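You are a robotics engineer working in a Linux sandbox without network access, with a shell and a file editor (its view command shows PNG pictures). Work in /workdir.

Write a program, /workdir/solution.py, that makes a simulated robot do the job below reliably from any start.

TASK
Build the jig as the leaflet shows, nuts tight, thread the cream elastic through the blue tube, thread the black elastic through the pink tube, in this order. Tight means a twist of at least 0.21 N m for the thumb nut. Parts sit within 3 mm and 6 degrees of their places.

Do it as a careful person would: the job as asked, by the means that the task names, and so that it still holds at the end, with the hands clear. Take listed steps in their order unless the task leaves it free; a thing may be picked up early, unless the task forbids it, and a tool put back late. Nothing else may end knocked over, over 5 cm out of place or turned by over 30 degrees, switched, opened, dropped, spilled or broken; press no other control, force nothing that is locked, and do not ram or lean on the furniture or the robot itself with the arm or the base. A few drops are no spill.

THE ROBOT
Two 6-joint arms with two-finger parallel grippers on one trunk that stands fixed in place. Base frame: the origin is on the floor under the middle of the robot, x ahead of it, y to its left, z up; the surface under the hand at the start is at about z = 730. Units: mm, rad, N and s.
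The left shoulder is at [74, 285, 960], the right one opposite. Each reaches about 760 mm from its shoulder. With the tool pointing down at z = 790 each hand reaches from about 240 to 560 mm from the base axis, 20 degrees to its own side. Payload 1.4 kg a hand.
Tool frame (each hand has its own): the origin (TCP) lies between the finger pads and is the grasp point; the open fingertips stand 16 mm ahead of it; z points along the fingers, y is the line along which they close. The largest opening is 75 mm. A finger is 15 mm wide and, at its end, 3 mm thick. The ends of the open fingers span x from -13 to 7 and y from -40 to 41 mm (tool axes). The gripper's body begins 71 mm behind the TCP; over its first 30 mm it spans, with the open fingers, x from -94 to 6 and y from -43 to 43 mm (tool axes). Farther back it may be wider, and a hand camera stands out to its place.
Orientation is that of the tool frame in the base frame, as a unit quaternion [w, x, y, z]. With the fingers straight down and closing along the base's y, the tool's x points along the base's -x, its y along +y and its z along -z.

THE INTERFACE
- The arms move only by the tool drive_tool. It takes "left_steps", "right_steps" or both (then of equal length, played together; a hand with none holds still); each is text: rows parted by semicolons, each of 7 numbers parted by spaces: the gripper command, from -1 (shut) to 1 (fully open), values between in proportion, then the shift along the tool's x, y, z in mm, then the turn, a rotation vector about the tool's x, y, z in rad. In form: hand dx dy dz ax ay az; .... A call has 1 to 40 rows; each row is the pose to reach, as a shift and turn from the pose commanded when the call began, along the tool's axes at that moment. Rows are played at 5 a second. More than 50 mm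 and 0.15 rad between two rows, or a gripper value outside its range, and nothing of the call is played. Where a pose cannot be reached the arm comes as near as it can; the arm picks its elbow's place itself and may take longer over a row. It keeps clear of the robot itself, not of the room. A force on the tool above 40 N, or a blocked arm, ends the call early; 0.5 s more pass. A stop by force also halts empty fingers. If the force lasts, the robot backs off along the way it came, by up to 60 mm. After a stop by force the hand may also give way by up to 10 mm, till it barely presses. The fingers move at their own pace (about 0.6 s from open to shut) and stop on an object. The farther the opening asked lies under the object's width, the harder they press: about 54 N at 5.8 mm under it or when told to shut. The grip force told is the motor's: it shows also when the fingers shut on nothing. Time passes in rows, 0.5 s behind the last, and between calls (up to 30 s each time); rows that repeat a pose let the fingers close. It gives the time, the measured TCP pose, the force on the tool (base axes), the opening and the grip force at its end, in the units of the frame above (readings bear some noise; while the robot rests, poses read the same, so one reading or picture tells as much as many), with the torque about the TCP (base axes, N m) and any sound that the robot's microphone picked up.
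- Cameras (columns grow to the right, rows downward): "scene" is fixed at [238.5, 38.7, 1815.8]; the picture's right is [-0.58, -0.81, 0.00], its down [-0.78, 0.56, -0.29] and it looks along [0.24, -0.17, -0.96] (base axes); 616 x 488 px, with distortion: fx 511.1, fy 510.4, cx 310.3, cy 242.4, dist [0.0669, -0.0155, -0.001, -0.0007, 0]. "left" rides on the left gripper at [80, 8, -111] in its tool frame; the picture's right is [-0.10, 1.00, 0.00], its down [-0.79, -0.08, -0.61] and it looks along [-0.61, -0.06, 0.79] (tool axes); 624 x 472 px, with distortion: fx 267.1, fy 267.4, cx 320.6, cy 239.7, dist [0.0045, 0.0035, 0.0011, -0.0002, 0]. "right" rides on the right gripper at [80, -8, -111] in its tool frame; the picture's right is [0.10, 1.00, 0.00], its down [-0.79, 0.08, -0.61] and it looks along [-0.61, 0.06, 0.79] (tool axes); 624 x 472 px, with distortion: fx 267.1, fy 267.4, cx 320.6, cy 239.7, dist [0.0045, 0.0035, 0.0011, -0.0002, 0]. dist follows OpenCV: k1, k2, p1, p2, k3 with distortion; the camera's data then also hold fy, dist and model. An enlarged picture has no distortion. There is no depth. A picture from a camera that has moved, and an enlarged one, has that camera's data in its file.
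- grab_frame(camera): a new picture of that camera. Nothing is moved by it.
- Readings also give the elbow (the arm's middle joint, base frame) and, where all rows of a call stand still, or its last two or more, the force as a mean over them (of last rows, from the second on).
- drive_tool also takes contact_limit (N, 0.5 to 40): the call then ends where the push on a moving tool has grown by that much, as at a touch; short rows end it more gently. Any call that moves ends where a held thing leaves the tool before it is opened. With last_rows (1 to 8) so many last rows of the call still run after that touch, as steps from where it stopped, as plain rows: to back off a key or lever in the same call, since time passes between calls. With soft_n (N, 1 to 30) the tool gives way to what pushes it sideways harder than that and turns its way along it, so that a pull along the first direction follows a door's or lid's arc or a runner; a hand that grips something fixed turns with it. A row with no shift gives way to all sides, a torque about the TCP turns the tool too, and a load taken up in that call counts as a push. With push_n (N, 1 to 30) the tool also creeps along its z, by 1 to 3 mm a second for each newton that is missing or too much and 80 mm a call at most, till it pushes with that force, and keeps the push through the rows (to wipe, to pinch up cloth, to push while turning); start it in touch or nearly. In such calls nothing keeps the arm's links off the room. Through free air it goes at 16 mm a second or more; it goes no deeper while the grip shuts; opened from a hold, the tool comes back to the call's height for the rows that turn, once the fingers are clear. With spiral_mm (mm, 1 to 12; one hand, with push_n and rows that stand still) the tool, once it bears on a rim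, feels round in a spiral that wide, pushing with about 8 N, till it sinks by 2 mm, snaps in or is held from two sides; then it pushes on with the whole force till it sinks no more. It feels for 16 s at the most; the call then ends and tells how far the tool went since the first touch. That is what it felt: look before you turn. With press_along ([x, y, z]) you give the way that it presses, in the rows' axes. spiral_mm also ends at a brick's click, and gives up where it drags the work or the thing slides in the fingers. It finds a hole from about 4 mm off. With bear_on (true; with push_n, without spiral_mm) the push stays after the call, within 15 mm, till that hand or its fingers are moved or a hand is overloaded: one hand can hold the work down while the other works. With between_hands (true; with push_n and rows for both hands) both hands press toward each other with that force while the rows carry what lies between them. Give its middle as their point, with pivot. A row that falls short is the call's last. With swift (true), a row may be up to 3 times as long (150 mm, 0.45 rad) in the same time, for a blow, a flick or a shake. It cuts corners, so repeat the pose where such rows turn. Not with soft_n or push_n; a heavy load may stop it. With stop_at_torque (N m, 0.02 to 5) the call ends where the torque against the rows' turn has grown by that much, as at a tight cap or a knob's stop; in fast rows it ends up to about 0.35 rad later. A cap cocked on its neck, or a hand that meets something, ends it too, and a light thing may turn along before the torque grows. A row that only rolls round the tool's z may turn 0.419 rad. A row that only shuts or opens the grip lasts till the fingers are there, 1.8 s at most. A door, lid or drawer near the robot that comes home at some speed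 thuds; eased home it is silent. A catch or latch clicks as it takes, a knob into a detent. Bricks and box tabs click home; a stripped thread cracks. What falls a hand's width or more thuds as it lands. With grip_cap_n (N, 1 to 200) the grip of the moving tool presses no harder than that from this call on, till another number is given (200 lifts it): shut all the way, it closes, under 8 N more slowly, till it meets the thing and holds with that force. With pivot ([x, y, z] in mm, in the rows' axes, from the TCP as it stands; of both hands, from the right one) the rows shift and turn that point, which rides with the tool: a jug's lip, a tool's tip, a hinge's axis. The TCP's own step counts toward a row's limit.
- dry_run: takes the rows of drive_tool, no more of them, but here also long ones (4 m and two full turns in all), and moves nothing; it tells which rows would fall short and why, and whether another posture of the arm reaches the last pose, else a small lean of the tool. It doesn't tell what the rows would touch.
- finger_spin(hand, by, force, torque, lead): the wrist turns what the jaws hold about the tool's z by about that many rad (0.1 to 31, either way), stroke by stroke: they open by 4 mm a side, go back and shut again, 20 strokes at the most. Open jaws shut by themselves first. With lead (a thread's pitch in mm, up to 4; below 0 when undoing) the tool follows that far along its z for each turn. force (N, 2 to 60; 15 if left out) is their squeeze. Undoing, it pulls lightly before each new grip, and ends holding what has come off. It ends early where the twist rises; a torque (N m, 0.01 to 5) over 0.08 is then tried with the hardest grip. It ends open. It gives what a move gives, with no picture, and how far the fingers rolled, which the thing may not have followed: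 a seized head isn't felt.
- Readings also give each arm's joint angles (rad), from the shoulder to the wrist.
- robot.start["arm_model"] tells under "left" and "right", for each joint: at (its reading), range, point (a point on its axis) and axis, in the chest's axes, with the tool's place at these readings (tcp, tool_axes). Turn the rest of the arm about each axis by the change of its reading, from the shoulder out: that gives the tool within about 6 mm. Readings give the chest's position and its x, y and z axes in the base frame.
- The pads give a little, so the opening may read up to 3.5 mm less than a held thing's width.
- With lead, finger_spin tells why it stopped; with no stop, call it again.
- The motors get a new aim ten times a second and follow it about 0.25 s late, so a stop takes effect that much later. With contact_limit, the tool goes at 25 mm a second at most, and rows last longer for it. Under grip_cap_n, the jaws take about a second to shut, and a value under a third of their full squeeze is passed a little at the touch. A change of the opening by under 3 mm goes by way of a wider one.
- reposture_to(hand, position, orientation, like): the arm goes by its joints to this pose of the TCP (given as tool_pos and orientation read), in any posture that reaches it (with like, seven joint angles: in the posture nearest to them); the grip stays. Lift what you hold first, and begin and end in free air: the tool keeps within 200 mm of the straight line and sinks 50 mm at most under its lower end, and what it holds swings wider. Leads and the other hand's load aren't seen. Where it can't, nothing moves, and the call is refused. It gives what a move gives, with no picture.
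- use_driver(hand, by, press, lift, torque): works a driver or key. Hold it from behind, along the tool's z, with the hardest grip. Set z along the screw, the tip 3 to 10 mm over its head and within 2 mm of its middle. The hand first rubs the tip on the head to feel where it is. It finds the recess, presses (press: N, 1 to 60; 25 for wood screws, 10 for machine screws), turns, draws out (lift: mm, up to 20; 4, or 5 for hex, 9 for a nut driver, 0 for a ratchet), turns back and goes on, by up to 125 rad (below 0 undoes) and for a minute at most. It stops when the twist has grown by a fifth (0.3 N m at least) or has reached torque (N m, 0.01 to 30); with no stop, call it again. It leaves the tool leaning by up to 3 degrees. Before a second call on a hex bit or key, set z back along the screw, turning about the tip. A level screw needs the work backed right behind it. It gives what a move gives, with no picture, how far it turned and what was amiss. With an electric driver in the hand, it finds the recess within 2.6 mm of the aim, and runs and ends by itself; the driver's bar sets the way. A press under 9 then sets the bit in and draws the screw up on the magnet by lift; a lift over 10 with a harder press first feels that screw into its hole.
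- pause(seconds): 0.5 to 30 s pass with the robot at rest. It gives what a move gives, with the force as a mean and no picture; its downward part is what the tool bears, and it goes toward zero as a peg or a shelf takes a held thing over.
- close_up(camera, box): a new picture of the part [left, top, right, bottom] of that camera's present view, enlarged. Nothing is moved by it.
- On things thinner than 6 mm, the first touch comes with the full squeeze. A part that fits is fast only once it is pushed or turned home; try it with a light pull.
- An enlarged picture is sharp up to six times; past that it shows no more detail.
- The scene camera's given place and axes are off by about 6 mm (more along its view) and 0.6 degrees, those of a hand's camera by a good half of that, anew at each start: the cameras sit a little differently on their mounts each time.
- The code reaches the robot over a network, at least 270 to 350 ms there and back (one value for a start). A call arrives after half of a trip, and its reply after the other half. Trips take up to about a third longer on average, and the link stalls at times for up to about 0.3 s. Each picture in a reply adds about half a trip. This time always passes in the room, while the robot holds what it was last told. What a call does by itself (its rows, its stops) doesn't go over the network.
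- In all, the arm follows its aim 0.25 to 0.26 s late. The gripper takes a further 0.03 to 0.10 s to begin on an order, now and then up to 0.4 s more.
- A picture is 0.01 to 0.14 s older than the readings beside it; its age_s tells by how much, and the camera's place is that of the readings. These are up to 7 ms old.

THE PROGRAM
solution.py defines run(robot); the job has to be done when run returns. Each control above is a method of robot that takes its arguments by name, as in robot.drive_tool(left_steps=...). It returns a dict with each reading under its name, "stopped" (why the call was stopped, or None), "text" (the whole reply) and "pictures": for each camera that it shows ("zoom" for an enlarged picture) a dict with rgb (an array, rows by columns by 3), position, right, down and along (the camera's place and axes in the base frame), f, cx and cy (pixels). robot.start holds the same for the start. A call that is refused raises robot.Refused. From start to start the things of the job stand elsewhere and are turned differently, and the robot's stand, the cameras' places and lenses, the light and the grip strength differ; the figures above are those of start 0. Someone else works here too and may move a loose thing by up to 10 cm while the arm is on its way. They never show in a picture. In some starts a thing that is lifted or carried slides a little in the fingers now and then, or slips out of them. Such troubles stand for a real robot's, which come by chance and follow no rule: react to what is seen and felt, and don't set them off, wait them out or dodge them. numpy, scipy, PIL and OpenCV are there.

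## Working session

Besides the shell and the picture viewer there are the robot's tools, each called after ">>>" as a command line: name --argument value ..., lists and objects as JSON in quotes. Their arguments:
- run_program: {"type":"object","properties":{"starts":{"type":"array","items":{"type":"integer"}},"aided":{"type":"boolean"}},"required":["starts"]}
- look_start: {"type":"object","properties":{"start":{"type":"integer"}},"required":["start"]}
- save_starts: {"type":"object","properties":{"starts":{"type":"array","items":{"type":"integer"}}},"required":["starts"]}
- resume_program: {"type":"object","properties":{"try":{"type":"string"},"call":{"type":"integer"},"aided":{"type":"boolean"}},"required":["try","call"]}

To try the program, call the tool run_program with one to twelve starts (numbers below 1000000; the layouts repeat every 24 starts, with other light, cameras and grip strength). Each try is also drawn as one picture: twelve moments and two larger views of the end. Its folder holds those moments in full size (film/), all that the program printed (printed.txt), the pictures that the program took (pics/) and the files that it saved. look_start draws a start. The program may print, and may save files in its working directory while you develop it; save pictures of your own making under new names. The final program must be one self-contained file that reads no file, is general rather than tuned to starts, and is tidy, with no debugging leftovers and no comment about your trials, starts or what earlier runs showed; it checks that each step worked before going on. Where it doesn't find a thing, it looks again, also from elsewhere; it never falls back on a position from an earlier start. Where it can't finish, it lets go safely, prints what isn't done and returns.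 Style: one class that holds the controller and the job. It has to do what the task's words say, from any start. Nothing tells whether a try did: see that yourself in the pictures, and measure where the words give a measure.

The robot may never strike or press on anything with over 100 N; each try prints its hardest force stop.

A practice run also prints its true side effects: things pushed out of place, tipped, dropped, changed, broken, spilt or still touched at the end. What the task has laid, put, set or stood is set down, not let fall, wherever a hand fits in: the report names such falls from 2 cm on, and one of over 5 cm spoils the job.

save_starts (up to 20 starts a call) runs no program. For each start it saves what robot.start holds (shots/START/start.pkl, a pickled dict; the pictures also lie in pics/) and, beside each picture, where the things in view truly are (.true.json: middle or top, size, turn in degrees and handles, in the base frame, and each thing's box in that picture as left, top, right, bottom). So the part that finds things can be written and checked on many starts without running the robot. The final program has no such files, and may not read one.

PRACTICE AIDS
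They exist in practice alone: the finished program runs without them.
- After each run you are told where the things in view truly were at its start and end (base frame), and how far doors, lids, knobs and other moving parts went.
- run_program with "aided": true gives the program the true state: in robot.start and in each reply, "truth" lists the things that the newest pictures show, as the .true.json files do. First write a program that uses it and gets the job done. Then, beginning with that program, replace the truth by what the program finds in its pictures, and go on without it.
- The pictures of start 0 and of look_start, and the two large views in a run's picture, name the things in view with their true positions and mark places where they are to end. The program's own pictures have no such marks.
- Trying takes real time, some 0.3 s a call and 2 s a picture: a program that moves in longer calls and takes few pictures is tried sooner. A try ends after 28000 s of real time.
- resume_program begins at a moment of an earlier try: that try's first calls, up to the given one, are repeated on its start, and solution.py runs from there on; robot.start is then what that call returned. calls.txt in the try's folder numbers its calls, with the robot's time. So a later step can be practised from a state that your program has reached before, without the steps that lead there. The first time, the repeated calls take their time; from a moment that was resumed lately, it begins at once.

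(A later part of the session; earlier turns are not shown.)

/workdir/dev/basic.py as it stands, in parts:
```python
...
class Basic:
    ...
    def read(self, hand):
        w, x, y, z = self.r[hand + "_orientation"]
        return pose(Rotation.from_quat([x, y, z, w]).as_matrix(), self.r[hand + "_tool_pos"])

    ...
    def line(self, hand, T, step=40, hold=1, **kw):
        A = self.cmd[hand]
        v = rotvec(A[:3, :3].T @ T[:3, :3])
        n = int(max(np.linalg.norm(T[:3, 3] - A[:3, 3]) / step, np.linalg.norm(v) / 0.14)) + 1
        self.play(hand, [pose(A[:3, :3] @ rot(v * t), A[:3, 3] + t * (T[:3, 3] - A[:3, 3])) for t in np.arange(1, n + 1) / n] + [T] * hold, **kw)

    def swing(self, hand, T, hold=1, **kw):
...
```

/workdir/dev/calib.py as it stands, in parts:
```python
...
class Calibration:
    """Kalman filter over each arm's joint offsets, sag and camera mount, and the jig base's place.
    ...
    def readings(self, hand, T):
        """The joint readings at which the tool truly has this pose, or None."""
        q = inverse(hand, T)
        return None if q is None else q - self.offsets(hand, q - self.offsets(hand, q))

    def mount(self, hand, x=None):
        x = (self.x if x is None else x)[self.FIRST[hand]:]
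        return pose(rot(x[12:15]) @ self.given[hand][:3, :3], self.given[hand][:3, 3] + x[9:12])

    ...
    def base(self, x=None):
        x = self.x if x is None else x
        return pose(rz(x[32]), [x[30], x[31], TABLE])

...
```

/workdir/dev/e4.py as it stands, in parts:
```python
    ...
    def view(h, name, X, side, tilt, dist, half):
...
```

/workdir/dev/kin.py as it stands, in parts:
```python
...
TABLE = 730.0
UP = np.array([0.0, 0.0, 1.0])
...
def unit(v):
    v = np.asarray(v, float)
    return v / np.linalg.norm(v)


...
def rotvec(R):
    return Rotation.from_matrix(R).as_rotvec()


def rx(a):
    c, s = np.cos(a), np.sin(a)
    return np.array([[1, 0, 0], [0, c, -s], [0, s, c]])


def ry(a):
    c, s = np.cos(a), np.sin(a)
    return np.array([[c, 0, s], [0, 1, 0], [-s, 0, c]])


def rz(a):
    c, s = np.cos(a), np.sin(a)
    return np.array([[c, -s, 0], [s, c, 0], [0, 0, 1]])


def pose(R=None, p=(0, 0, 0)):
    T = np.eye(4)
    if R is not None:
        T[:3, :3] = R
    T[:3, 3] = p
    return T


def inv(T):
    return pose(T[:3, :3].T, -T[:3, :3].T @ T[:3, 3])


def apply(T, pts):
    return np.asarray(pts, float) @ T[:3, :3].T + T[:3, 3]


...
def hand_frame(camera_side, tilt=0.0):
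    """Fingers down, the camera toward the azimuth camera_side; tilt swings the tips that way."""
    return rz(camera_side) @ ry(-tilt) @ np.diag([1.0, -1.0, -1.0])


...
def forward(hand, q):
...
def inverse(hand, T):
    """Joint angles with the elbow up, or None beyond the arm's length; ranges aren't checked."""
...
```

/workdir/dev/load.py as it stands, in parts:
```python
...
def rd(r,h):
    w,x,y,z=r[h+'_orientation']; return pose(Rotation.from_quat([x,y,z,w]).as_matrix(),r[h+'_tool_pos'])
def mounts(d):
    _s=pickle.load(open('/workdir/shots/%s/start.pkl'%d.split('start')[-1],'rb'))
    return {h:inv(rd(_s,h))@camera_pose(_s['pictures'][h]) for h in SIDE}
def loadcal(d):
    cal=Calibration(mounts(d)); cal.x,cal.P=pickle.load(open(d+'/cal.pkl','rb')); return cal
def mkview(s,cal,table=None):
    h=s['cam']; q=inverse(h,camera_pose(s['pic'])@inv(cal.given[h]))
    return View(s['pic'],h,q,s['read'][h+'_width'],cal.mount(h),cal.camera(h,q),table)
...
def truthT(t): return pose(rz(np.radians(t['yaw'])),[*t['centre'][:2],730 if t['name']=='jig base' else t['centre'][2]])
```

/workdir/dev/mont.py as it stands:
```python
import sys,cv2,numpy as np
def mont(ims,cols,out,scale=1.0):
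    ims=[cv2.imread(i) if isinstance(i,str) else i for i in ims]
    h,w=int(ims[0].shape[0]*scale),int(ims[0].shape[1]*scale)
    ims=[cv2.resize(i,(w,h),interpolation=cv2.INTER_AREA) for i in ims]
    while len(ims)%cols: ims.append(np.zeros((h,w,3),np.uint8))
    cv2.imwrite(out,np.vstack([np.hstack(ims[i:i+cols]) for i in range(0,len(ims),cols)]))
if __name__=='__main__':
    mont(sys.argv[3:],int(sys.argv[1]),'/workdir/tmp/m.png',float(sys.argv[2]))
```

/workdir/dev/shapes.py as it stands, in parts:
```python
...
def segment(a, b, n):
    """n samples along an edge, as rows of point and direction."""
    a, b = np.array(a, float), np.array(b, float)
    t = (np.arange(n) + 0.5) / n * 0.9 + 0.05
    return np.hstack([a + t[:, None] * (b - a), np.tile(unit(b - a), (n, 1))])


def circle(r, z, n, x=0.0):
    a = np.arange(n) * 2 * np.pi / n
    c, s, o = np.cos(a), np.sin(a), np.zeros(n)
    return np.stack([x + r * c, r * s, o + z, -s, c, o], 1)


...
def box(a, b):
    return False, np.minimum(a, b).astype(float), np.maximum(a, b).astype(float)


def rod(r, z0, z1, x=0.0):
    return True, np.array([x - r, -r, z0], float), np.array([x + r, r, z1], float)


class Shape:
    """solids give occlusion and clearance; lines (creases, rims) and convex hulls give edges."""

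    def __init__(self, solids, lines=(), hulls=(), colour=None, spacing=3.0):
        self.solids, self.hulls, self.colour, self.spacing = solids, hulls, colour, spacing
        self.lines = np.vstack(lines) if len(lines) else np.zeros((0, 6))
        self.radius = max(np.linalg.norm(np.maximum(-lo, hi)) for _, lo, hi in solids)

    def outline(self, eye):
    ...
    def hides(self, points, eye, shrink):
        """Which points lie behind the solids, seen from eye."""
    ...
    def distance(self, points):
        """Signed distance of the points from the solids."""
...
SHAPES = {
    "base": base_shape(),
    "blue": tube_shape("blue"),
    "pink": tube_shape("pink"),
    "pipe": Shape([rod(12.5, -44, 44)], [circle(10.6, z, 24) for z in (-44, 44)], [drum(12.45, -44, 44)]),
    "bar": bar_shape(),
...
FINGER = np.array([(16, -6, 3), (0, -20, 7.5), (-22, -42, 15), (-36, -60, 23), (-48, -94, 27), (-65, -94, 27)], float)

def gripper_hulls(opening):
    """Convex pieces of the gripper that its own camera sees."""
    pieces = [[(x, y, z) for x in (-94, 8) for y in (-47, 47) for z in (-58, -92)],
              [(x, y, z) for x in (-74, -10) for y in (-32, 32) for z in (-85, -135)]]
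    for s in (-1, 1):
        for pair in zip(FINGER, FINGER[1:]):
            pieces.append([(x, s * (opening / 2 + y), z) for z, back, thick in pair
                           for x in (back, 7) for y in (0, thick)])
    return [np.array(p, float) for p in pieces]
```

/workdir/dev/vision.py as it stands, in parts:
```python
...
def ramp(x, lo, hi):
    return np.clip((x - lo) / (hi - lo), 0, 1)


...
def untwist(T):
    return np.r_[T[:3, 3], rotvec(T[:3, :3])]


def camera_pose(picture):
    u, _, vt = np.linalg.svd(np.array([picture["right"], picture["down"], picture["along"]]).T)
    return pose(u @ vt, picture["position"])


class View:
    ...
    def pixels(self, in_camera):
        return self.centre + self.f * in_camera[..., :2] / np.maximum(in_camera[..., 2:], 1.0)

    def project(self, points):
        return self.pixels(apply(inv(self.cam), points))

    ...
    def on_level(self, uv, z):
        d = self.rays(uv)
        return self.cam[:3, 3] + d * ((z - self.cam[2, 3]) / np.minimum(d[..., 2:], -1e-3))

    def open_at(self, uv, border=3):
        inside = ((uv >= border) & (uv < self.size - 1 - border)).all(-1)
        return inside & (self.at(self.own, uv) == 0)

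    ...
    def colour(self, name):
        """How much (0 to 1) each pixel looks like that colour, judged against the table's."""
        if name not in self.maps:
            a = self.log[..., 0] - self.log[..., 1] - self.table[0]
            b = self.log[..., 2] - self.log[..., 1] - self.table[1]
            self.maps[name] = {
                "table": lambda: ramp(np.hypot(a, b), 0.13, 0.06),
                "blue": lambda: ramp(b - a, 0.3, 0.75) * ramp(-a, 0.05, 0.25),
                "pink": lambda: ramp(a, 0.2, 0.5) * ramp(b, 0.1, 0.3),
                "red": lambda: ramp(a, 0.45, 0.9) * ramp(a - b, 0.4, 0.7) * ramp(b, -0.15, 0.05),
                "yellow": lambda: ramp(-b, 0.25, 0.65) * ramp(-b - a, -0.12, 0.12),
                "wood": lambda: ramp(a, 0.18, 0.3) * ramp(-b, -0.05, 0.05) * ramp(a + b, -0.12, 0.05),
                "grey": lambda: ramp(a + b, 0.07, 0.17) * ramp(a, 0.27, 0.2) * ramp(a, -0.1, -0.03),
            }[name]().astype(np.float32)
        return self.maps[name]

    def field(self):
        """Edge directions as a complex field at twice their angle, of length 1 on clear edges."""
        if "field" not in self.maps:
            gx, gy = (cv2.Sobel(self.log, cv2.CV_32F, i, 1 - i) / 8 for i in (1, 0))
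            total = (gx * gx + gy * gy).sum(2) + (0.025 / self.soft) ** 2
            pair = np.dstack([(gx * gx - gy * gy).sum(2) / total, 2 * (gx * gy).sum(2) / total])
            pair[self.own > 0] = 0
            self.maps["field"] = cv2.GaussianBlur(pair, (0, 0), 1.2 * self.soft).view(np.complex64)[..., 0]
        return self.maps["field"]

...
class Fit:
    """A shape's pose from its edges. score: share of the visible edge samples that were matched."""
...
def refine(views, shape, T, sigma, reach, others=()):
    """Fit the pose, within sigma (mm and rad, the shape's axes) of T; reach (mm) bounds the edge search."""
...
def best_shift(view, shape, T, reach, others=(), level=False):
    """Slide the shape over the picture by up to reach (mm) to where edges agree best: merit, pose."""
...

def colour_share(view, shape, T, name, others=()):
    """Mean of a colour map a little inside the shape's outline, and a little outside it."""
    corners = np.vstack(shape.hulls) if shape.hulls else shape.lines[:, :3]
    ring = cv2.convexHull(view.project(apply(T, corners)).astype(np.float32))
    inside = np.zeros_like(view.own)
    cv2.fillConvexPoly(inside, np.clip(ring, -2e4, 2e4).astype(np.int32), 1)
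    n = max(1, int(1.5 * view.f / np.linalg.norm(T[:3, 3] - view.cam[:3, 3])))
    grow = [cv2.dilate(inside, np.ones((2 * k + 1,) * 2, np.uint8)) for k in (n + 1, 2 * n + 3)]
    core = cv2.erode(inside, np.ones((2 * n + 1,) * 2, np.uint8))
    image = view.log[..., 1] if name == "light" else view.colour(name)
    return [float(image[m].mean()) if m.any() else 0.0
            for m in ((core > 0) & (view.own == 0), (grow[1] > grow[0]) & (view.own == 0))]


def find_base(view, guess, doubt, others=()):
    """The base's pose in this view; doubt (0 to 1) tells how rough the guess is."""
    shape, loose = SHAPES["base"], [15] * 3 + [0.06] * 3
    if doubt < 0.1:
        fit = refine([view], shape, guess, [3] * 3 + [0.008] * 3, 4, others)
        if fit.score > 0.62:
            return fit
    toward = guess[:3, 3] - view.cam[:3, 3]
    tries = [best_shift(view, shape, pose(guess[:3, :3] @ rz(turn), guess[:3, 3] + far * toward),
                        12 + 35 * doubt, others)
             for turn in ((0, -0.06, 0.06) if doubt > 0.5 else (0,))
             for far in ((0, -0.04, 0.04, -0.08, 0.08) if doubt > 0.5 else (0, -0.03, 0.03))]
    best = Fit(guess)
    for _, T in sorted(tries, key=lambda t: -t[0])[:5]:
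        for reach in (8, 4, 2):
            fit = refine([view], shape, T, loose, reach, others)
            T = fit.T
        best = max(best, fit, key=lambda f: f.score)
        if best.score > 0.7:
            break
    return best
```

View /workdir/tmp/m.png

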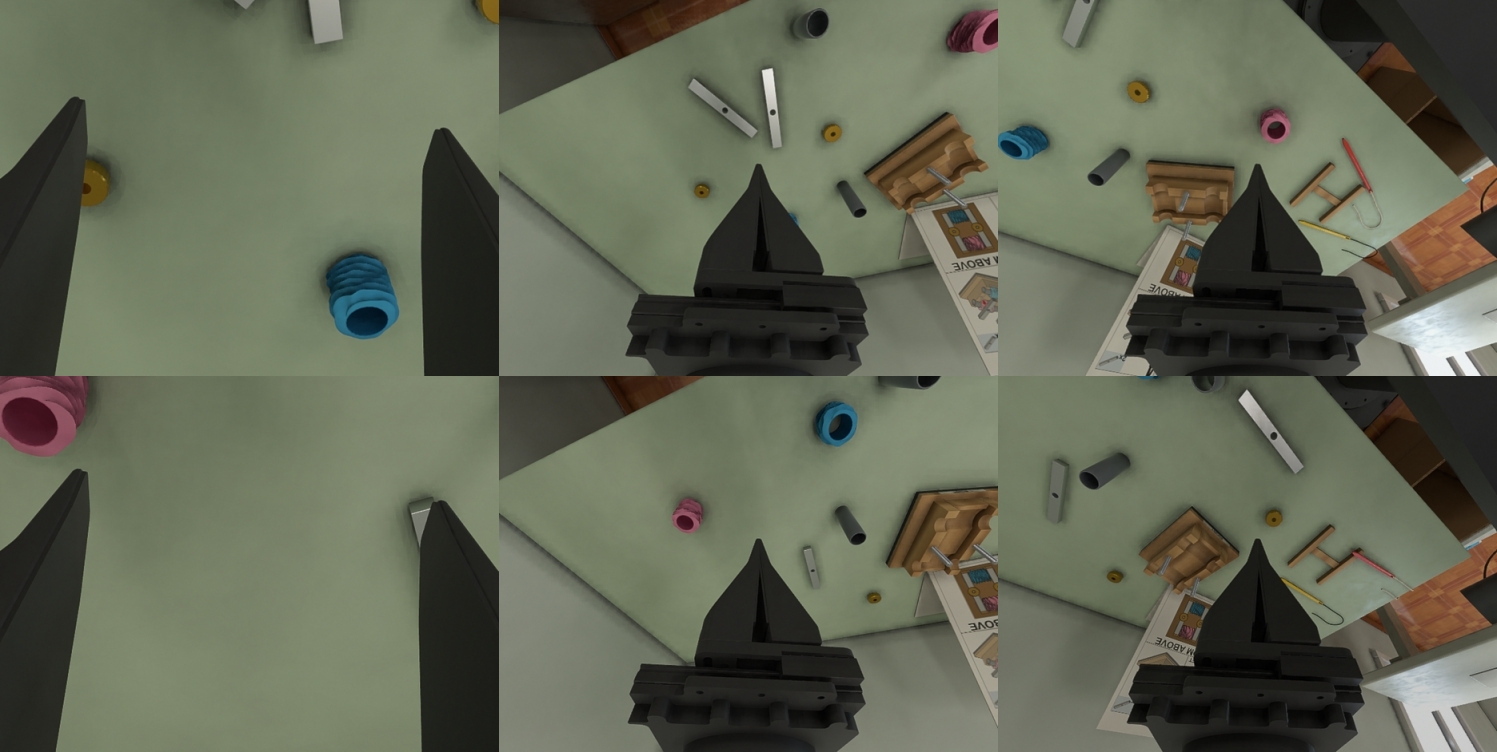

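```bash
cd /workdir; cat > dev/detect.py <<'E'


# ---------------------------------------------------------------- finding things

TIP = np.array([5.0, 1.5, 15.0])


def find_fingertips(view, opening):
    """The point midway between the open fingertips in the camera's frame, or None."""
    light = view.log.mean(2)
    to_camera = inv(view.mount)
    rays = []
    for s in (-1, 1):
        tip = TIP * [1, s, 1] + [0, s * opening / 2, 0]
        at, beside = view.pixels(apply(to_camera, [tip, tip + [0, 1, 0]]))
        scale = np.linalg.norm(beside - at)
        across = (beside - at) / scale
        v, u = np.mgrid[:view.size[1], :view.size[0]]
        x, y = ((u - at[0]) * d[0] / scale + (v - at[1]) * d[1] / scale for d in (across, across[::-1] * [1, -1]))
        near = (np.abs(x) < 16) & (np.abs(y) < 14)
        low, high = np.percentile(light[near], [5, 75])
        dark = near & (light < np.log(0.5 * np.exp(low) + 0.5 * np.exp(high)))
        count, label = cv2.connectedComponents(dark.astype(np.uint8))
        root = label[dark & (y < -12)]
        if high - low < 0.5 or not len(root):
            return None
        finger = label == np.bincount(root).argmax()
        top = np.sort(y[finger])[-3:].mean()
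        cap, neck = finger & (y > top - 1.2), finger & (np.abs(y - top + 4) < 0.5)
        if not neck.any() or not 4 < np.ptp(x[neck]) < 9 or np.ptp(x[cap]) > 5.5:
            return None
        uv = at + scale * (x[cap].mean() * across + top * across[::-1] * [1, -1])
        rays.append(np.r_[(uv - view.centre) / view.f, 1.0])
    gap = to_camera[:3, 1] * (opening + 2 * TIP[1])
    depth = np.linalg.lstsq(np.column_stack([-rays[0], rays[1]]), gap, rcond=None)[0]
    return (depth[0] * rays[0] + depth[1] * rays[1]) / 2
E
cat > tmp/a.py <<'E'
exec(open('/workdir/dev/load.py').read())
for s in (0,2,4,6):
    d=f'runs/009_start{s}'; S=pickle.load(open(d+'/shots.pkl','rb')); cal=loadcal(d)
    for x in S:
        if x['tag']=='tips':
            h=x['cam']; v=mkview(x,Calibration(mounts(d))); p=find_fingertips(v,x['read'][h+'_width'])
            i=cal.FIRST[h]
            print(s,h,None if p is None else (apply(cal.given[h],p),apply(cal.mount(h),p),np.sqrt(np.diag(cal.P)[i+9:i+12])), cal.given[h][:3,3])
E
python3 tmp/a.py
```

```text
0 left None [  80.09    7.94 -111.51]
0 right (array([ 7.48,  2.1 , 12.3 ]), array([ 6.46,  0.76, 12.92]), array([0.73, 0.94, 1.3 ])) [  78.66   -7.74 -110.55]
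2 left None [  80.49    7.93 -111.31]
2 right None [  81.69   -8.39 -110.19]
4 left None [  80.5     7.89 -111.14]
4 right None [  81.6    -7.43 -110.57]
6 left None [  80.24    8.02 -111.31]
6 right None [  78.97   -7.99 -110.27]
```

```bash
cd /workdir; cat > tmp/a.py <<'E'
exec(open('/workdir/dev/load.py').read())
ims=[]
for s in (0,2,4,6):
    d=f'runs/009_start{s}'; S=pickle.load(open(d+'/shots.pkl','rb')); cal=loadcal(d)
    for x in S:
        if x['tag']=='tips':
            h=x['cam']; v=mkview(x,Calibration(mounts(d))); w=x['read'][h+'_width']
            for sg in(-1,1):
                at=v.pixels(apply(inv(v.mount),TIP*[1,sg,1]+[0,sg*w/2,0]))
                im=cv2.copyMakeBorder(v.rgb[...,::-1],80,80,80,80,cv2.BORDER_CONSTANT)[int(at[1]):int(at[1])+160,int(at[0]):int(at[0])+160].copy()
                im=np.clip(im*1.6,0,255).astype(np.uint8)
                cv2.circle(im,(80,80),2,(0,0,255),-1); ims.append(im)
mont(ims,8,'tmp/m.png',1.1)
E
python3 tmp/a.py
```

```text
(no output)
```

View /workdir/tmp/m.png

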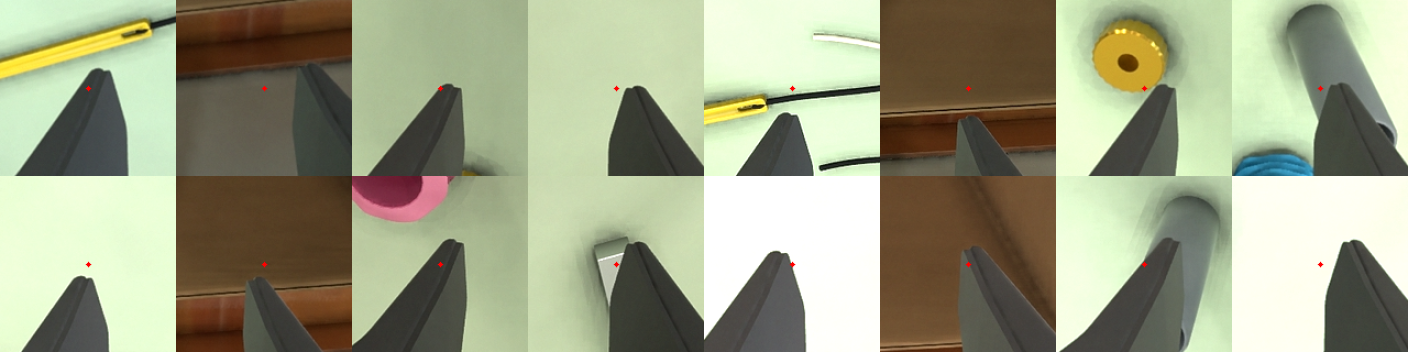

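```bash
cd /workdir; python3 - <<'E'
import re
s=open('dev/vision.py').read()
s=s.replace('''                "grey": lambda: ramp(a + b, 0.07, 0.17) * ramp(a, 0.27, 0.2) * ramp(a, -0.1, -0.03),
''','''                "grey": lambda: ramp(a + b, 0.07, 0.17) * ramp(a, 0.27, 0.2) * ramp(a, -0.1, -0.03),
                "bar": lambda: self.colour("grey") * ramp(self.shade(), 0.75, 0.55),
                "pipe": lambda: ramp(self.shade(), 0.35, 0.65) * ramp(np.hypot(a - 0.05, b - 0.12), 0.33, 0.25),
''')
s=s.replace('''    def field(self):''','''    def shade(self):
        """How much darker than the table top each pixel is, as a log ratio."""
        light = self.log[..., 1]
        top = light[(self.colour("table") > 0.5) & (self.own == 0)]
        return np.percentile(top if len(top) > 500 else light, 60) - light

    def silhouette(self, shape, T, grow=0.0):
        """Mask of the shape's convex outline, widened by grow (mm)."""
        corners = apply(inv(self.cam) @ T, shape.corners)
        mask = np.zeros_like(self.own)
        if corners[:, 2].min() > 10:
            ring = cv2.convexHull(np.clip(self.pixels(corners) * 8, -1e5, 1e5).astype(np.int32))
            cv2.fillConvexPoly(mask, ring, 1, shift=3)
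            width = int(round(2 * abs(grow) * self.f / corners[:, 2].mean()))
            if width:
                cv2.polylines(mask, [ring], True, int(grow > 0), min(width, 250), shift=3)
        return mask > 0

    def field(self):''')
i=s.index('def colour_share'); j=s.index('def find_base')
s=s[:i]+s[j:]
open('dev/vision.py','w').write(s)
s=open('dev/shapes.py').read()
s=s.replace('''        self.radius = max(np.linalg.norm(np.maximum(-lo, hi)) for _, lo, hi in solids)
''','''        self.corners = np.vstack([self.lines[:, :3], *hulls])
        self.radius = max(np.linalg.norm(np.maximum(-lo, hi)) for _, lo, hi in solids)
        self.cloud = np.vstack([surface(*solid) for solid in solids])
        self.cloud = self.cloud[self.distance(self.cloud) > -0.1]
''')
s=s.replace('''class Shape:''','''def surface(is_round, lo, hi, gap=4.0):
    """Points all over a solid."""
    steps = [np.linspace(a, b, int((b - a) / gap) + 2) for a, b in zip(lo, hi)]
    if is_round:
        r, x = (hi[0] - lo[0]) / 2, (hi[0] + lo[0]) / 2
        rings = [(r, z) for z in steps[2]] + [(k, z) for z in (lo[2], hi[2]) for k in np.arange(1, r, gap)]
        return np.vstack([circle(k, z, int(1.6 * k) + 4, x)[:, :3] for k, z in rings])
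    grid = np.stack(np.meshgrid(*steps), -1).reshape(-1, 3)
    return grid[((grid == lo) | (grid == hi)).any(1)]


class Shape:''')
s=s.replace('''    pieces = [[(x, y, z) for x in (-94, 8) for y in (-47, 47) for z in (-58, -92)],''','''    pieces = [[(x, y, z) for x in (-94, 8) for y in (-45, 45) for z in (-62, -92)],''')
s=s.replace('''def gripper_hulls(opening):''','''HAND = Shape([box((-94, -45, -92), (7, 45, -60)), rod(31, -140, -88, -44), rod(45, -205, -135, -44),
              box((-20, -15, -130), (80, 15, -118)), box((72, -21, -136), (102, 21, -106))],
             [segment((0, 0, 0), (0, 0, 1), 1)])


def hand_distance(points, opening):
    """Signed distance from the gripper and its camera, for points in the tool's frame."""
    x, y, z = points.T
    back, thick = (np.interp(-z, -FINGER[:, 0], FINGER[:, i]) for i in (1, 2))
    out = np.abs(y) - opening / 2
    d = np.stack([np.maximum(x - 7, 0.7 * (back - x)), np.maximum(-out, 0.93 * (out - thick)),
                  np.maximum(z - 16, -65 - z)], 1)
    return np.minimum(np.linalg.norm(np.maximum(d, 0), axis=1) + np.minimum(d.max(1), 0), HAND.distance(points))


def hand_corners(opening):
    """The gripper's outermost points."""
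    fingers = [(x, s * (opening / 2 + y), z) for z, back, thick in FINGER
               for x in (back, 7) for y in (0, thick) for s in (-1, 1)]
    boxes = [(x, y, z) for _, lo, hi in HAND.solids for x in (lo[0], hi[0]) for y in (lo[1], hi[1])
             for z in (lo[2], hi[2])]
    return np.array(fingers + boxes)


def gripper_hulls(opening):''')
open('dev/shapes.py','w').write(s)
E
cat >> dev/detect.py <<'E'


LYING = ry(np.pi / 2)
LOOKS = {"blue": "blue", "pink": "pink", "nut": "yellow", "pipe": "pipe", "bar": "bar", "red": "red",
         "yellow": "yellow"}
REST = {"blue": [(np.eye(3), 24), (LYING, 22)], "pink": [(np.eye(3), 24), (LYING, 22)],
        "pipe": [(np.eye(3), 44), (LYING, 12.5)], "nut": [(np.eye(3), 8), (rx(np.pi), 8)],
        "bar": [(np.eye(3), 6), (rx(np.pi / 2), 8)]}
ON_TABLE = [8, 8, 0.7, 0.01, 0.01, 0.01]


def blobs(view, colour, least):
    """Masks of the patches of a colour that cover at least so many square mm."""
    mask = ((view.colour(colour) > 0.5) & (view.own == 0)).astype(np.uint8)
    mask = cv2.morphologyEx(mask, cv2.MORPH_CLOSE, np.ones((3, 3), np.uint8))
    count, label, stats, middle = cv2.connectedComponentsWithStats(mask)
    for i in range(1, count):
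        spot = view.on_level(middle[i], TABLE + 10)
        depth = apply(inv(view.cam), spot)[2]
        if 120 < spot[0] < 830 and abs(spot[1]) < 850 and stats[i, 4] * (depth / view.f) ** 2 > least:
            yield label == i, middle[i]


def long_axis(points):
    """Azimuth along which the points spread most."""
    v = np.linalg.eigh(np.cov(points[:, :2].T))[1][:, 1]
    return np.arctan2(v[1], v[0])


def colour_match(view, kind, T, others=()):
    """How much of the part's colour lies inside its outline, less how much lies just around it."""
    shape, free = SHAPES[kind], view.own == 0
    for other, place in others:
        if other is not SHAPES["base"] and np.linalg.norm(place[:3, 3] - T[:3, 3]) < 150:
            free = free & ~view.silhouette(other, place, 2)
    core, rim = view.silhouette(shape, T, -1), view.silhouette(shape, T, 6) & ~view.silhouette(shape, T, 3)
    inside, around = (view.colour(LOOKS[kind])[m & free] for m in (core, rim))
    return inside.mean() - around.mean() if len(inside) > 10 and len(around) > 10 else 0.0


def spread_for(kind, T, place=8.0, height=0.7, turn=0.15, tilt=0.01):
    """Prior spread, in the part's own axes, of a part that rests on something level."""
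    upright = np.abs(T[2, :3]) > 0.7
    spin = np.where(upright, turn, tilt)
    if kind not in ("bar", "red", "yellow"):
        spin[2] = 1e-3
    return np.r_[np.where(upright, height, place), spin]


def find_loose(view, kind, others=()):
    """Fits of all the parts of this kind that rest on the table in this view."""
    shape, found = SHAPES[kind], []
    for mask, middle in blobs(view, LOOKS[kind], 150):
        axis = long_axis(view.on_level(np.argwhere(mask)[:, ::-1], TABLE + 10))
        tries = []
        for R, height in REST[kind]:
            turns = (0, 0.8, 1.6, 2.4) if R is LYING and kind != "pipe" else (0,)
            for turn in turns:
                T = pose(rz(axis + turn) @ R, view.on_level(middle, TABLE + height))
                drawn = view.silhouette(shape, T) & (view.own == 0)
                if (drawn & mask).sum() > 0.3 * (drawn | mask).sum():
                    tries.append(best_shift(view, shape, T, 14, others, level=True)[1])
        best, merit = None, 0.0
        for i, T in enumerate(tries):
            fit = refine([view], shape, T, spread_for(kind, T), 4, others)
            fit.colour = colour_match(view, kind, fit.T, others)
            if fit.score + fit.colour - 0.05 * (i > 0) > merit and fit.score > 0.45 and fit.colour > 0.3:
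                best, merit = fit, fit.score + fit.colour
        if best is not None and best.cover > 0.5:
            found.append(best)
    return found


def spot_base(view, others=()):
    """Fit of the base with no guess of its place, or None."""
    shape, tries = SHAPES["base"], []
    for mask, middle in blobs(view, "wood", 3000):
        for turn in np.arange(0, np.pi, np.pi / 18):
            T = pose(rz(turn), view.on_level(middle, TABLE + 30) - 30 * UP)
            drawn = view.silhouette(shape, T) & (view.own == 0)
            if (drawn & mask).sum() > 0.3 * (drawn | mask).sum():
                tries.append(best_shift(view, shape, T, 35, others))
    best = Fit(None)
    for _, T in sorted(tries, key=lambda t: -t[0])[:4]:
        best = max(best, find_base(view, T, 1.0, others), key=lambda f: f.score)
        if best.score > 0.7:
            break
    return best if best.score > 0.55 and best.cover > 0.6 else None


def front_evidence(view, T, others=()):
    """Above zero where the white FRONT label is on the -y side of the base posed so, below where on +y."""
    total = 0.0
    for s in (-1, 1):
        face = np.array([(x, s * 80.2, z) for x in np.linspace(-58, 58, 59) for z in (13, 15, 17)])
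        points, eye = apply(T, face), view.cam[:3, 3]
        uv = view.project(points)
        seen = view.open_at(uv)
        for other, place in others:
            seen &= ~other.hides(apply(inv(place), points), apply(inv(place), eye), -2)
        middle, ends = seen & (np.abs(face[:, 0]) < 29), seen & (np.abs(face[:, 0]) > 38)
        if s * unit(eye - points.mean(0)) @ T[:3, 1] > 0.3 and middle.sum() > 40 and ends.sum() > 20:
            warmth = view.at(view.log[..., 0] - view.log[..., 2], uv)
            total += -s * np.clip((np.median(warmth[ends]) - np.median(warmth[middle])) / 0.15 - 1, -1, 1)
    return total
E
cat > tmp/a.py <<'E'
exec(open('/workdir/dev/load.py').read())
NM={'blue':'bunched blue tube','pink':'bunched pink tube','pipe':'guide pipe','bar':'clamp bar','nut':'thumb nut'}
for s in (0,2,4,6):
    d=f'runs/009_start{s}'; S=pickle.load(open(d+'/shots.pkl','rb')); cal=loadcal(d)
    tr=S[0]['read']['truth']; fe=[]
    B=truthT([t for t in tr if t['name']=='jig base'][0])
    for x in S:
        v=mkview(x,cal)
        if x['tag']=='cal':
            f=find_base(v,cal.base(),0.3); fe.append(round(front_evidence(v,f.T),1)*np.sign(f.T[:3,0]@B[:3,0]))
        if x['tag']=='survey' and x['cam']=='right':
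            t0=time.time(); out=[]
            for k in NM:
                for f in find_loose(v,k,[(SHAPES['base'],cal.base())]):
                    e=min([np.linalg.norm(np.array(t['centre'])-f.T[:3,3]) for t in tr if t['name']==NM[k]]+[999])
                    out.append('%s e%.0f s%.2f c%.2f%s'%(k,e,f.score,f.colour,'' if f.T[2,2]>.9 else ' LY'))
            t1=time.time(); b=spot_base(mkview(x,Calibration(mounts(d))))
            print(s,'%.1fs'%(t1-t0),'; '.join(out),'| base',b and ('%.2f %.2f'%(b.score,b.cover)),'%.1fs'%(time.time()-t1))
    print('front',fe)
E
python3 tmp/a.py
```

```text
0 1.6s pink e18 s0.94 c1.00; pipe e20 s0.77 c0.77; pipe e36 s0.50 c0.96 LY; bar e26 s0.91 c0.97; bar e27 s0.47 c0.96; bar e576 s0.48 c0.43; nut e25 s0.52 c0.92; nut e33 s0.54 c0.91 | base 0.84 1.00 0.9s
0 1.6s blue e28 s0.93 c1.00; pink e16 s0.83 c0.91; pipe e24 s0.73 c0.88; pipe e745 s0.55 c0.59; pipe e717 s0.63 c0.54; bar e18 s0.59 c0.65; nut e21 s0.72 c0.99 LY | base 0.85 0.71 1.3s
front [np.float64(1.0), np.float64(1.0), np.float64(0.0), np.float64(1.0), np.float64(0.0), np.float64(0.0), np.float64(0.0), np.float64(0.0), np.float64(0.0), np.float64(0.0)]
2 1.5s blue e8 s0.87 c0.98; pink e12 s0.67 c0.92; pipe e8 s0.58 c0.98; pipe e8 s0.49 c0.87; bar e10 s0.90 c0.94; bar e9 s0.68 c0.77; nut e9 s0.54 c0.92 | base 0.85 0.73 1.2s
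2 2.1s blue e7 s0.66 c0.80; pink e5 s0.72 c0.95; pipe e6 s0.69 c0.93; pipe e5 s0.69 c0.96; pipe e646 s0.58 c0.59; pipe e662 s0.63 c0.52; pipe e806 s0.49 c0.62 LY; bar e215 s0.62 c0.48 LY; bar e7 s0.73 c0.78; bar e6 s0.70 c0.75; bar e354 s0.84 c0.49 LY; nut e6 s0.48 c0.88 | base None 1.4s
front [np.float64(1.0), np.float64(0.0), np.float64(0.8999999761581421), np.float64(0.0), np.float64(0.0), np.float64(0.0), np.float64(0.0), np.float64(0.0), np.float64(0.0), np.float64(0.0)]
4 1.7s blue e13 s0.86 c0.91; pink e26 s0.94 c0.98; pipe e17 s0.60 c0.89; bar e22 s0.86 c0.68; nut e25 s0.56 c0.86 | base 0.83 0.94 1.0s
4 1.4s pipe e21 s0.73 c0.87; pipe e691 s0.61 c0.63; pipe e717 s0.72 c0.57; bar e9 s1.00 c0.97; bar e26 s0.85 c0.39; nut e11 s0.56 c0.93; nut e28 s0.62 c0.92; nut e226 s0.58 c0.37 | base 0.83 0.99 1.5s
front [np.float64(1.0), np.float64(1.0), np.float64(0.0), np.float64(1.0), np.float64(1.0), np.float64(1.0), np.float64(0.0), np.float64(0.0), np.float64(0.0), np.float64(0.0)]
6 1.2s pink e10 s0.76 c0.92; pipe e2 s0.69 c0.93; pipe e2 s0.72 c0.96; nut e5 s0.49 c0.92; nut e8 s0.53 c0.88 | base 0.84 1.00 1.3s
6 1.2s pipe e1 s0.72 c0.90; bar e407 s0.52 c0.62 LY; bar e3 s0.62 c0.33; nut e2 s0.63 c1.00 LY; nut e3 s0.60 c0.91 | base 0.85 1.00 1.6s
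front [np.float64(0.0), np.float64(0.0), np.float64(0.0), np.float64(1.0), np.float64(1.0), np.float64(1.0), np.float64(0.0), np.float64(0.0), np.float64(0.0), np.float64(0.0)]
```

```bash
cd /workdir; cat > tmp/a.py <<'E'
exec(open('/workdir/dev/load.py').read())
np.set_printoptions(precision=3)
for s in (0,2):
    d=f'runs/009_start{s}'; S=pickle.load(open(d+'/shots.pkl','rb')); M=mounts(d)
    for x in S[::2]:
        h=x['cam']; D=inv(M[h])@inv(rd(x['read'],h))@camera_pose(x['pic'])
        q=np.delete(x['read'][h+'_joint angles'],2)
        print(s,h,untwist(D)*[1,1,1,1e3,1e3,1e3],untwist(inv(forward(h,q))@rd(x['read'],h))*[1,1,1,1e3,1e3,1e3])
print(S[0]['pic']['right'],S[0]['pic']['position'])
E
python3 tmp/a.py; cat runs/009_start0/calls.txt | head -8 | cut -c1-200
```

```text
0 left [ 0.108 -0.199  0.04   0.49  -0.21   0.383] [-0.004  0.033  0.097  0.205 -0.407 -0.077]
0 left [-0.143  0.081  0.461  1.75   0.8   -0.205] [-0.11   0.175 -0.189  0.293 -1.071 -1.226]
0 left [ 0.206 -0.087  0.551 -0.28   0.03  -1.877] [ 0.013  0.343 -0.071 -0.33   0.185  0.127]
0 left [ 0.683 -0.875 -0.001 -0.946 -2.952  0.054] [-0.042  0.72   0.085 -2.224  0.818 -1.601]
0 right [ 0.768 -0.334 -0.207  0.73  -1.233  0.793] [ 0.046  0.408 -0.087  0.473 -0.709 -0.219]
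0 right [-0.561 -0.483 -0.19  -2.214 -1.627  1.108] [-0.349  0.03   0.001 -1.008 -0.18  -0.596]
0 right [ 0.772 -1.596 -0.042  0.382 -2.162  0.327] [-0.225 -0.34   0.24   0.897  0.605  0.463]
0 right [-0.649 -0.931  0.141 -2.35   1.089 -1.755] [ 0.308 -0.391  0.507  1.291  2.524  3.067]
0 right [-1.145 -1.851 -0.715 -0.866 -2.268 -1.729] [-0.27   0.102  0.132 -1.719  0.197 -1.503]
2 left [-0.032 -0.549  0.021  0.711  0.648  0.364] [ 0.266 -0.093 -0.034  1.189  1.621  0.011]
2 left [-0.281  0.12   0.181  1.793  0.803  0.491] [-0.095  0.085 -0.412  0.783 -2.889 -0.4  ]
2 left [-0.166  0.356  0.428 -3.652  2.148 -0.439] [-0.439 -0.307  0.088  1.379 -0.55   0.873]
2 left [ 0.172 -0.042 -0.082 -1.482 -1.143  1.63 ] [-0.691  0.392 -0.19  -1.656  0.146 -0.117]
2 right [-0.377  0.312 -0.039 -0.858 -1.213 -0.273] [ 0.18   0.148  0.115  0.141  2.281 -0.161]
2 right [ 0.957  0.236 -0.002  1.351 -0.908 -0.844] [ 0.032 -0.283  0.102 -1.196 -0.076 -0.287]
2 right [-0.597  1.176 -0.36   0.172 -2.116  0.448] [-0.69  -0.061 -0.089  0.371 -1.418  0.399]
2 right [ 0.653  0.441 -0.556  0.294 -1.938 -0.932] [-0.116 -0.039 -0.331 -1.062 -0.417 -0.444]
2 right [1.959 1.538 0.196 2.845 2.651 1.011] [-0.525  0.284  0.161 -0.641  1.304 -2.118]
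[0.086 0.996 0.005] [ 243.6  307.8 1098.2]
1 2.6 s drive_tool
2 3.0 s close_up
3 5.0 s drive_tool
4 5.4 s close_up
5 8.1 s drive_tool
6 8.4 s close_up
7 10.7 s drive_tool
8 11.1 s close_up
```

```bash
cd /workdir; cat > dev/e6.py <<'E'

def run(robot):
    b = Basic(robot); h = "right"
    b.swing("left", pose(hand_frame(np.radians(205)), [295, 410, 990]))
    T0 = pose(hand_frame(np.radians(200)), [420, -160, 880])
    b.swing(h, T0, hold=2)
    print("TEXT", b.r["text"])
    r = robot.grab_frame(camera="right"); print(list(r.keys())); print(r["text"][:300])
    m0 = inv(pose(Rotation.from_quat(np.roll(robot.start["right_orientation"], -1)).as_matrix(), robot.start["right_tool_pos"])) @ camera_pose(robot.start["pictures"]["right"])
    if "right_tool_pos" in r:
        b.r = r; print("mount diff", untwist(inv(m0) @ inv(b.read(h)) @ camera_pose(r["pictures"]["right"])))
    LO, HI = -np.array([6, 27, 12, 11, 9, 10]) / 1e3, np.array([6, 17, 12, 11, 9, 10]) / 1e3
    rng = np.random.default_rng(1)
    def err(T): return (b.read(h)[:3, 3] - T[:3, 3])
    for k in range(10):
        T = pose(hand_frame(np.radians(200 + rng.uniform(-80, 80)), rng.uniform(-.3, .3)), [400 + rng.uniform(-30, 20), -160 + rng.uniform(-30, 30), 880 + rng.uniform(-15, 15)])
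        qg = inverse(h, T); out = []
        q = inverse(h, b.read(h)); lag = np.where(qg > q, HI, LO)
        b.swing(h, forward(h, qg + lag), hold=1); out.append(err(T))
        if k < 3:
            for i in range(4): b.r = robot.pause(seconds=0.5 if i < 3 else 3); out.append(err(T))
            print("creep", *out); out = out[-1:]
        for it in range(4):
            q = inverse(h, b.read(h)); e = qg - q
            new = np.where(np.abs(e) < 0.0012, lag, np.where(e > 0, HI, LO))
            step = np.where(np.abs(e) < 0.0012, 0, e) + 0.8 * (new - lag); lag = new
            b.line(h, forward(h, inverse(h, b.cmd[h]) + step), hold=1); out.append(err(T))
        print("iter", *[round(float(np.linalg.norm(o)), 1) for o in out], "lag", (inverse(h, b.cmd[h]) - inverse(h, b.read(h))) * 1e3, np.sign(lag))
    def rows(T, n=1):
        D = inv(b.cmd[h]) @ T
        return " ".join("%.3f" % v for v in [1, *D[:3, 3], *rotvec(D[:3, :3])])
    b.swing(h, pose(hand_frame(np.pi), [340, -300, 880]))
    for side, y, z in ((180, -300, 760), (180, -150, 760), (180, -100, 800), (180, 0, 780), (180, -450, 760), (180, -150, 900)):
        P = [pose(hand_frame(np.radians(side)), [x, y, z]) for x in range(340, 139, -20)]
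        r = robot.dry_run(right_steps=";".join(rows(T) for T in P)); print("DRY", y, z, {k: v for k, v in r.items() if k != "pictures"} if y == -300 else r["text"])
    b.line(h, pose(hand_frame(np.pi), [600, -300, 880])); print("SHORT", b.r["stopped"], b.r["text"][-600:], b.read(h)[:3, 3])
    b.line(h, pose(hand_frame(np.pi), [400, -300, 880])); print("BACK", b.read(h)[:3, 3])
E
cat dev/kin.py dev/shapes.py dev/vision.py dev/basic.py dev/e6.py > solution.py
```

```text
(no output)
```

>>> run_program --starts '[10]'

```text
start 10: the program ran to its end; ended at 114 s after 74 calls; force stops 0; side effects: none; picture: runs/010_start10/film.png
truly, at the start (base frame, mm): jig base middle [551.0, -114.0, 782.0], turned 78.0 degrees; bunched blue tube middle [491.0, -453.0, 754.0], turned 104.0 degrees; guide pipe middle [403.0, -605.0, 774.0], turned 127.0 degrees; clamp bar middle [351.0, -500.0, 736.0], turned 85.0 degrees; bunched pink tube middle [513.0, -273.0, 754.0], turned -165.0 degrees; guide pipe middle [612.0, -376.0, 774.0], turned -75.0 degrees; clamp bar middle [598.0, -539.0, 736.0], turned 74.0 degrees; thumb nut middle [387.0, -393.0, 738.0], turned -93.0 degrees; thumb nut middle [374.0, -273.0, 738.0], turned -43.0 degrees; cream elastic middle [406.0, 227.0, 732.0]; blue tube top [491.0, -453.0, 754.0], turned 104.0 degrees; black elastic middle [462.0, 290.0, 728.0]; pink tube top [513.0, -273.0, 754.0], turned -165.0 degrees; bodkin middle [358.0, 96.0, 732.0], turned -100.0 degrees; bodkin middle [471.0, 153.0, 740.0], turned -78.0 degrees
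truly, at the end (base frame, mm): jig base middle [551.0, -114.0, 782.0], turned 78.0 degrees; bunched blue tube middle [491.0, -453.0, 754.0], turned 104.0 degrees; guide pipe middle [403.0, -605.0, 774.0], turned 127.0 degrees; clamp bar middle [351.0, -500.0, 736.0], turned 85.0 degrees; bunched pink tube middle [513.0, -273.0, 754.0], turned -165.0 degrees; guide pipe middle [612.0, -376.0, 774.0], turned -75.0 degrees; clamp bar middle [598.0, -539.0, 736.0], turned 74.0 degrees; thumb nut middle [387.0, -393.0, 738.0], turned -93.0 degrees; thumb nut middle [374.0, -273.0, 738.0], turned -43.0 degrees; cream elastic middle [406.0, 227.0, 732.0]; blue tube top [491.0, -453.0, 754.0], turned 104.0 degrees; black elastic middle [462.0, 290.0, 728.0]; pink tube top [513.0, -273.0, 754.0], turned -165.0 degrees; bodkin middle [471.0, 153.0, 740.0], turned -78.0 degrees; bodkin middle [358.0, 96.0, 732.0], turned -100.0 degrees
```

```bash
cd /workdir; cat $(ls -d runs/* | tail -1)/log.txt | cut -c1-700 | grep -v "^left_\|^chest"
```

```text
TEXT clock: 6.7
right_tool_pos: [413.4, -160.6, 885.5]
right_orientation: [-0.004, -0.18, 0.984, 0.004]
right_contact_force: [-3.0, -1.6, -1.1]
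right_mean force: [-2.53, -0.63, -0.5]
right_moment: [0.03, 0.0, -0.01]
right_width: 75.0
right_grasp_force: 0.1
right_joint angles: [0.37, 0.641, 0.0, 1.356, 1.154, 1.562, 0.007]
right_elbow: [229.3, -237.1, 1171.5]
right joints allow a turn about the tool's z of: [2.094, -2.094]
['stopped', 'text', 'taken', 'pictures']
taken
creep [-2.008  1.481 -1.055] [-3.308  1.681 -0.755] [-3.208  1.781 -0.755] [-3.108  1.781 -0.755] [-3.008  1.881 -0.755]
iter 3.6 4.5 2.6 2.8 2.7 lag [  4.718 -22.647   0.377 -12.954  -7.581   9.657] [ 1. -1.  1. -1. -1.  1.]
creep [ 0.64  -4.276  0.873] [ 1.24  -3.676  0.473] [ 1.14  -3.676  0.473] [ 1.14  -3.676  0.573] [ 0.94  -3.676  0.673]
iter 3.9 3.7 0.6 3.3 0.7 lag [ -4.495   7.461 -14.717   1.659  -8.962 -10.735] [-1.  1. -1.  1. -1. -1.]
creep [0.013 0.994 0.304] [0.213 0.794 0.004] [0.113 0.794 0.004] [0.113 0.794 0.004] [-0.187  0.794  0.104]
iter 0.8 2.1 0.4 0.8 0.9 lag [ -0.995  12.822 -16.293   8.642  -4.749  -8.837] [-1.  1. -1.  1. -1. -1.]
iter 2.5 0.7 3.3 1.5 1.6 lag [  0.072 -24.464  16.141 -12.72    9.31   -7.051] [-1. -1.  1. -1.  1. -1.]
iter 1.9 0.5 1.3 1.3 1.2 lag [  5.323 -22.361   8.504  -6.543  12.029  -8.944] [ 1. -1.  1. -1.  1. -1.]
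iter 1.4 1.6 3.0 1.8 1.3 lag [  4.189 -14.047 -16.539  12.077   9.595 -10.116] [ 1. -1. -1.  1.  1. -1.]
iter 2.8 1.9 1.1 2.6 0.8 lag [ -4.287   5.544 -11.878  12.906  -8.899  -7.327] [-1.  1. -1.  1. -1. -1.]
iter 1.8 1.4 1.0 1.4 0.5 lag [ -6.163  11.403 -12.581   8.632   3.972 -10.615] [-1.  1. -1.  1.  1. -1.]
iter 1.7 1.5 1.2 1.6 2.0 lag [  5.345 -25.179  14.3   -11.146  -7.402  10.762] [ 1. -1.  1. -1. -1.  1.]
iter 2.3 1.6 1.7 1.6 1.3 lag [ -1.946  10.59  -11.22   12.157   4.651  -2.977] [-1.  1. -1.  1.  1. -1.]
DRY -300 760 {'stopped': None, 'text': "right hand would fall short: row 8, 9, 10, 11 (row 8: the arm would meet the robot's body; short by 6.0 mm and 0.0 rad; no clear posture reaches the last pose from here)", 'right hand would fall short': "row 8, 9, 10, 11 (row 8: the arm would meet the robot's body; short by 6.0 mm and 0.0 rad; no clear posture reaches the last pose from here)"}
DRY -150 760 right hand would fall short: row 10, 11 (row 10: the arm would meet the robot's body; short by 11.0 mm and 0.0 rad; no clear posture reaches the last pose from here)
DRY -100 800 right hand would fall short: row 10, 11 (row 10: the arm would meet the robot's body; short by 12.0 mm and 0.0 rad; no clear posture reaches the last pose from here)
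DRY 0 780 right hand would fall short: row 10, 11 (row 10: the arm would meet the robot's body; short by 11.0 mm and 0.0 rad; no clear posture reaches the last pose from here)
DRY -450 760 right hand would fall short: row 10, 11 (row 10: the arm would meet the robot's body; short by 11.0 mm and 0.0 rad; no clear posture reaches the last pose from here)
DRY -150 900 every row is in reach
   TEXT: right hand out of reach, approached as far as the arm can: row 6 (row 6: joint 4 at its end (1 is at the shoulder); short by 37.0 mm and 0.0 rad)
SHORT None [536.2, -300.0, 883.7]
right_orientation: [0.031, -0.003, 1.0, -0.002]
right_contact_force: [-4.5, 0.1, -0.6]
right_moment: [-0.01, -0.09, 0.0]
right_width: 75.0
right_grasp_force: 0.2
right_joint angles: [0.002, 1.131, 0.0, 0.464, 1.485, 1.574, -0.005]
right_elbow: [318.8, -300.8, 1074.4]
right hand out of reach, approached as far as the arm can: row 6 (row 6: joint 4 at its end (1 is at the shoulder); short by 37.0 mm and 0.0 rad)
right joints allow a turn about the tool's z of: [2.094, -2.094]
BACK [ 324.3 -301.5  878. ]
```

```bash
cd /workdir
cat > tmp/a.py <<'E'
exec(open('/workdir/dev/load.py').read())
C=SHAPES['base'].cloud; print(len(C))
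C=C[(C[:,2]>30)&(C[:,1]>-20)]
def cl(T,w): return hand_distance(apply(inv(T),C),w).min()
for tilt in (-20,0,15,25,30,35,40):
  for bite in (4,7):
    best=[]
    for lean in (0,8,15,22):
        for fwd in (-10,-5,0,5,10,15):
          for raise_ in (2,):
            R0=hand_frame(0,np.radians(tilt))
            tip=R0@[0,0,14]
            A=pose(rx(-np.radians(lean)),[0,45,58+raise_])
            T=A@pose(R0,np.array([fwd,0,-bite])-tip)
            best.append((round(cl(T,49),1),lean,fwd,(inv(A)@T)[:3,3].round(0)))
    best.sort(key=lambda b:-b[0]); print(tilt,bite,best[:3])
E
python3 tmp/a.py | sed 's/np.float64//g; s/array//g'
```

```text
9061
-20 4 [((5.1), 0, 0, ([5., 0., 9.])), ((4.5), 8, 0, ([5., 0., 9.])), ((4.2), 8, -5, ([-0.,  0.,  9.]))]
-20 7 [((3.2), 0, 0, ([5., 0., 6.])), ((1.7), 8, 0, ([5., 0., 6.])), ((1.4), 8, 5, ([10.,  0.,  6.]))]
0 4 [((3.8), 8, -5, ([-5., -0., 10.])), ((3.8), 8, 0, ([ 0., -0., 10.])), ((3.8), 8, 5, ([ 5., -0., 10.]))]
0 7 [((2.2), 8, -5, ([-5.,  0.,  7.])), ((2.2), 8, 0, ([0., 0., 7.])), ((2.2), 8, 5, ([5., 0., 7.]))]
15 4 [((2.0), 15, 15, ([11., -0., 10.])), ((1.7), 15, 5, ([ 1., -0., 10.])), ((1.7), 15, 10, ([ 6., -0., 10.]))]
15 7 [((-0.0), 15, 10, ([6., 0., 7.])), ((-0.0), 15, 15, ([11.,  0.,  7.])), ((-0.2), 15, 0, ([-4.,  0.,  7.]))]
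25 4 [((1.4), 15, 15, ([9., 0., 9.])), ((0.0), 15, 10, ([4., 0., 9.])), ((-0.2), 15, 0, ([-6.,  0.,  9.]))]
25 7 [((-0.3), 15, 10, ([ 4., -0.,  6.])), ((-0.3), 15, 15, ([ 9., -0.,  6.])), ((-1.0), 15, 5, ([-1., -0.,  6.]))]
30 4 [((-0.2), 15, 10, ([ 3., -0.,  8.])), ((-0.2), 15, 15, ([ 8., -0.,  8.])), ((-0.9), 15, 5, ([-2., -0.,  8.]))]
30 7 [((-1.2), 15, 5, ([-2.,  0.,  5.])), ((-1.2), 15, 10, ([3., 0., 5.])), ((-1.2), 15, 15, ([8., 0., 5.]))]
35 4 [((-1.1), 8, -10, ([-18.,   0.,   7.])), ((-1.1), 8, -5, ([-13.,   0.,   7.])), ((-1.2), 15, 0, ([-8., -0.,  7.]))]
35 7 [((-1.2), 15, 15, ([7., 0., 4.])), ((-1.9), 8, -5, ([-13.,   0.,   4.])), ((-2.0), 15, 10, ([2., 0., 4.]))]
40 4 [((-1.1), 8, -5, ([-14.,  -0.,   7.])), ((-1.4), 8, -10, ([-19.,  -0.,   7.])), ((-1.7), 15, 15, ([ 6., -0.,  7.]))]
40 7 [((-2.2), 15, 5, ([-4.,  0.,  4.])), ((-2.2), 15, 10, ([1., 0., 4.])), ((-2.2), 15, 15, ([6., 0., 4.]))]
```

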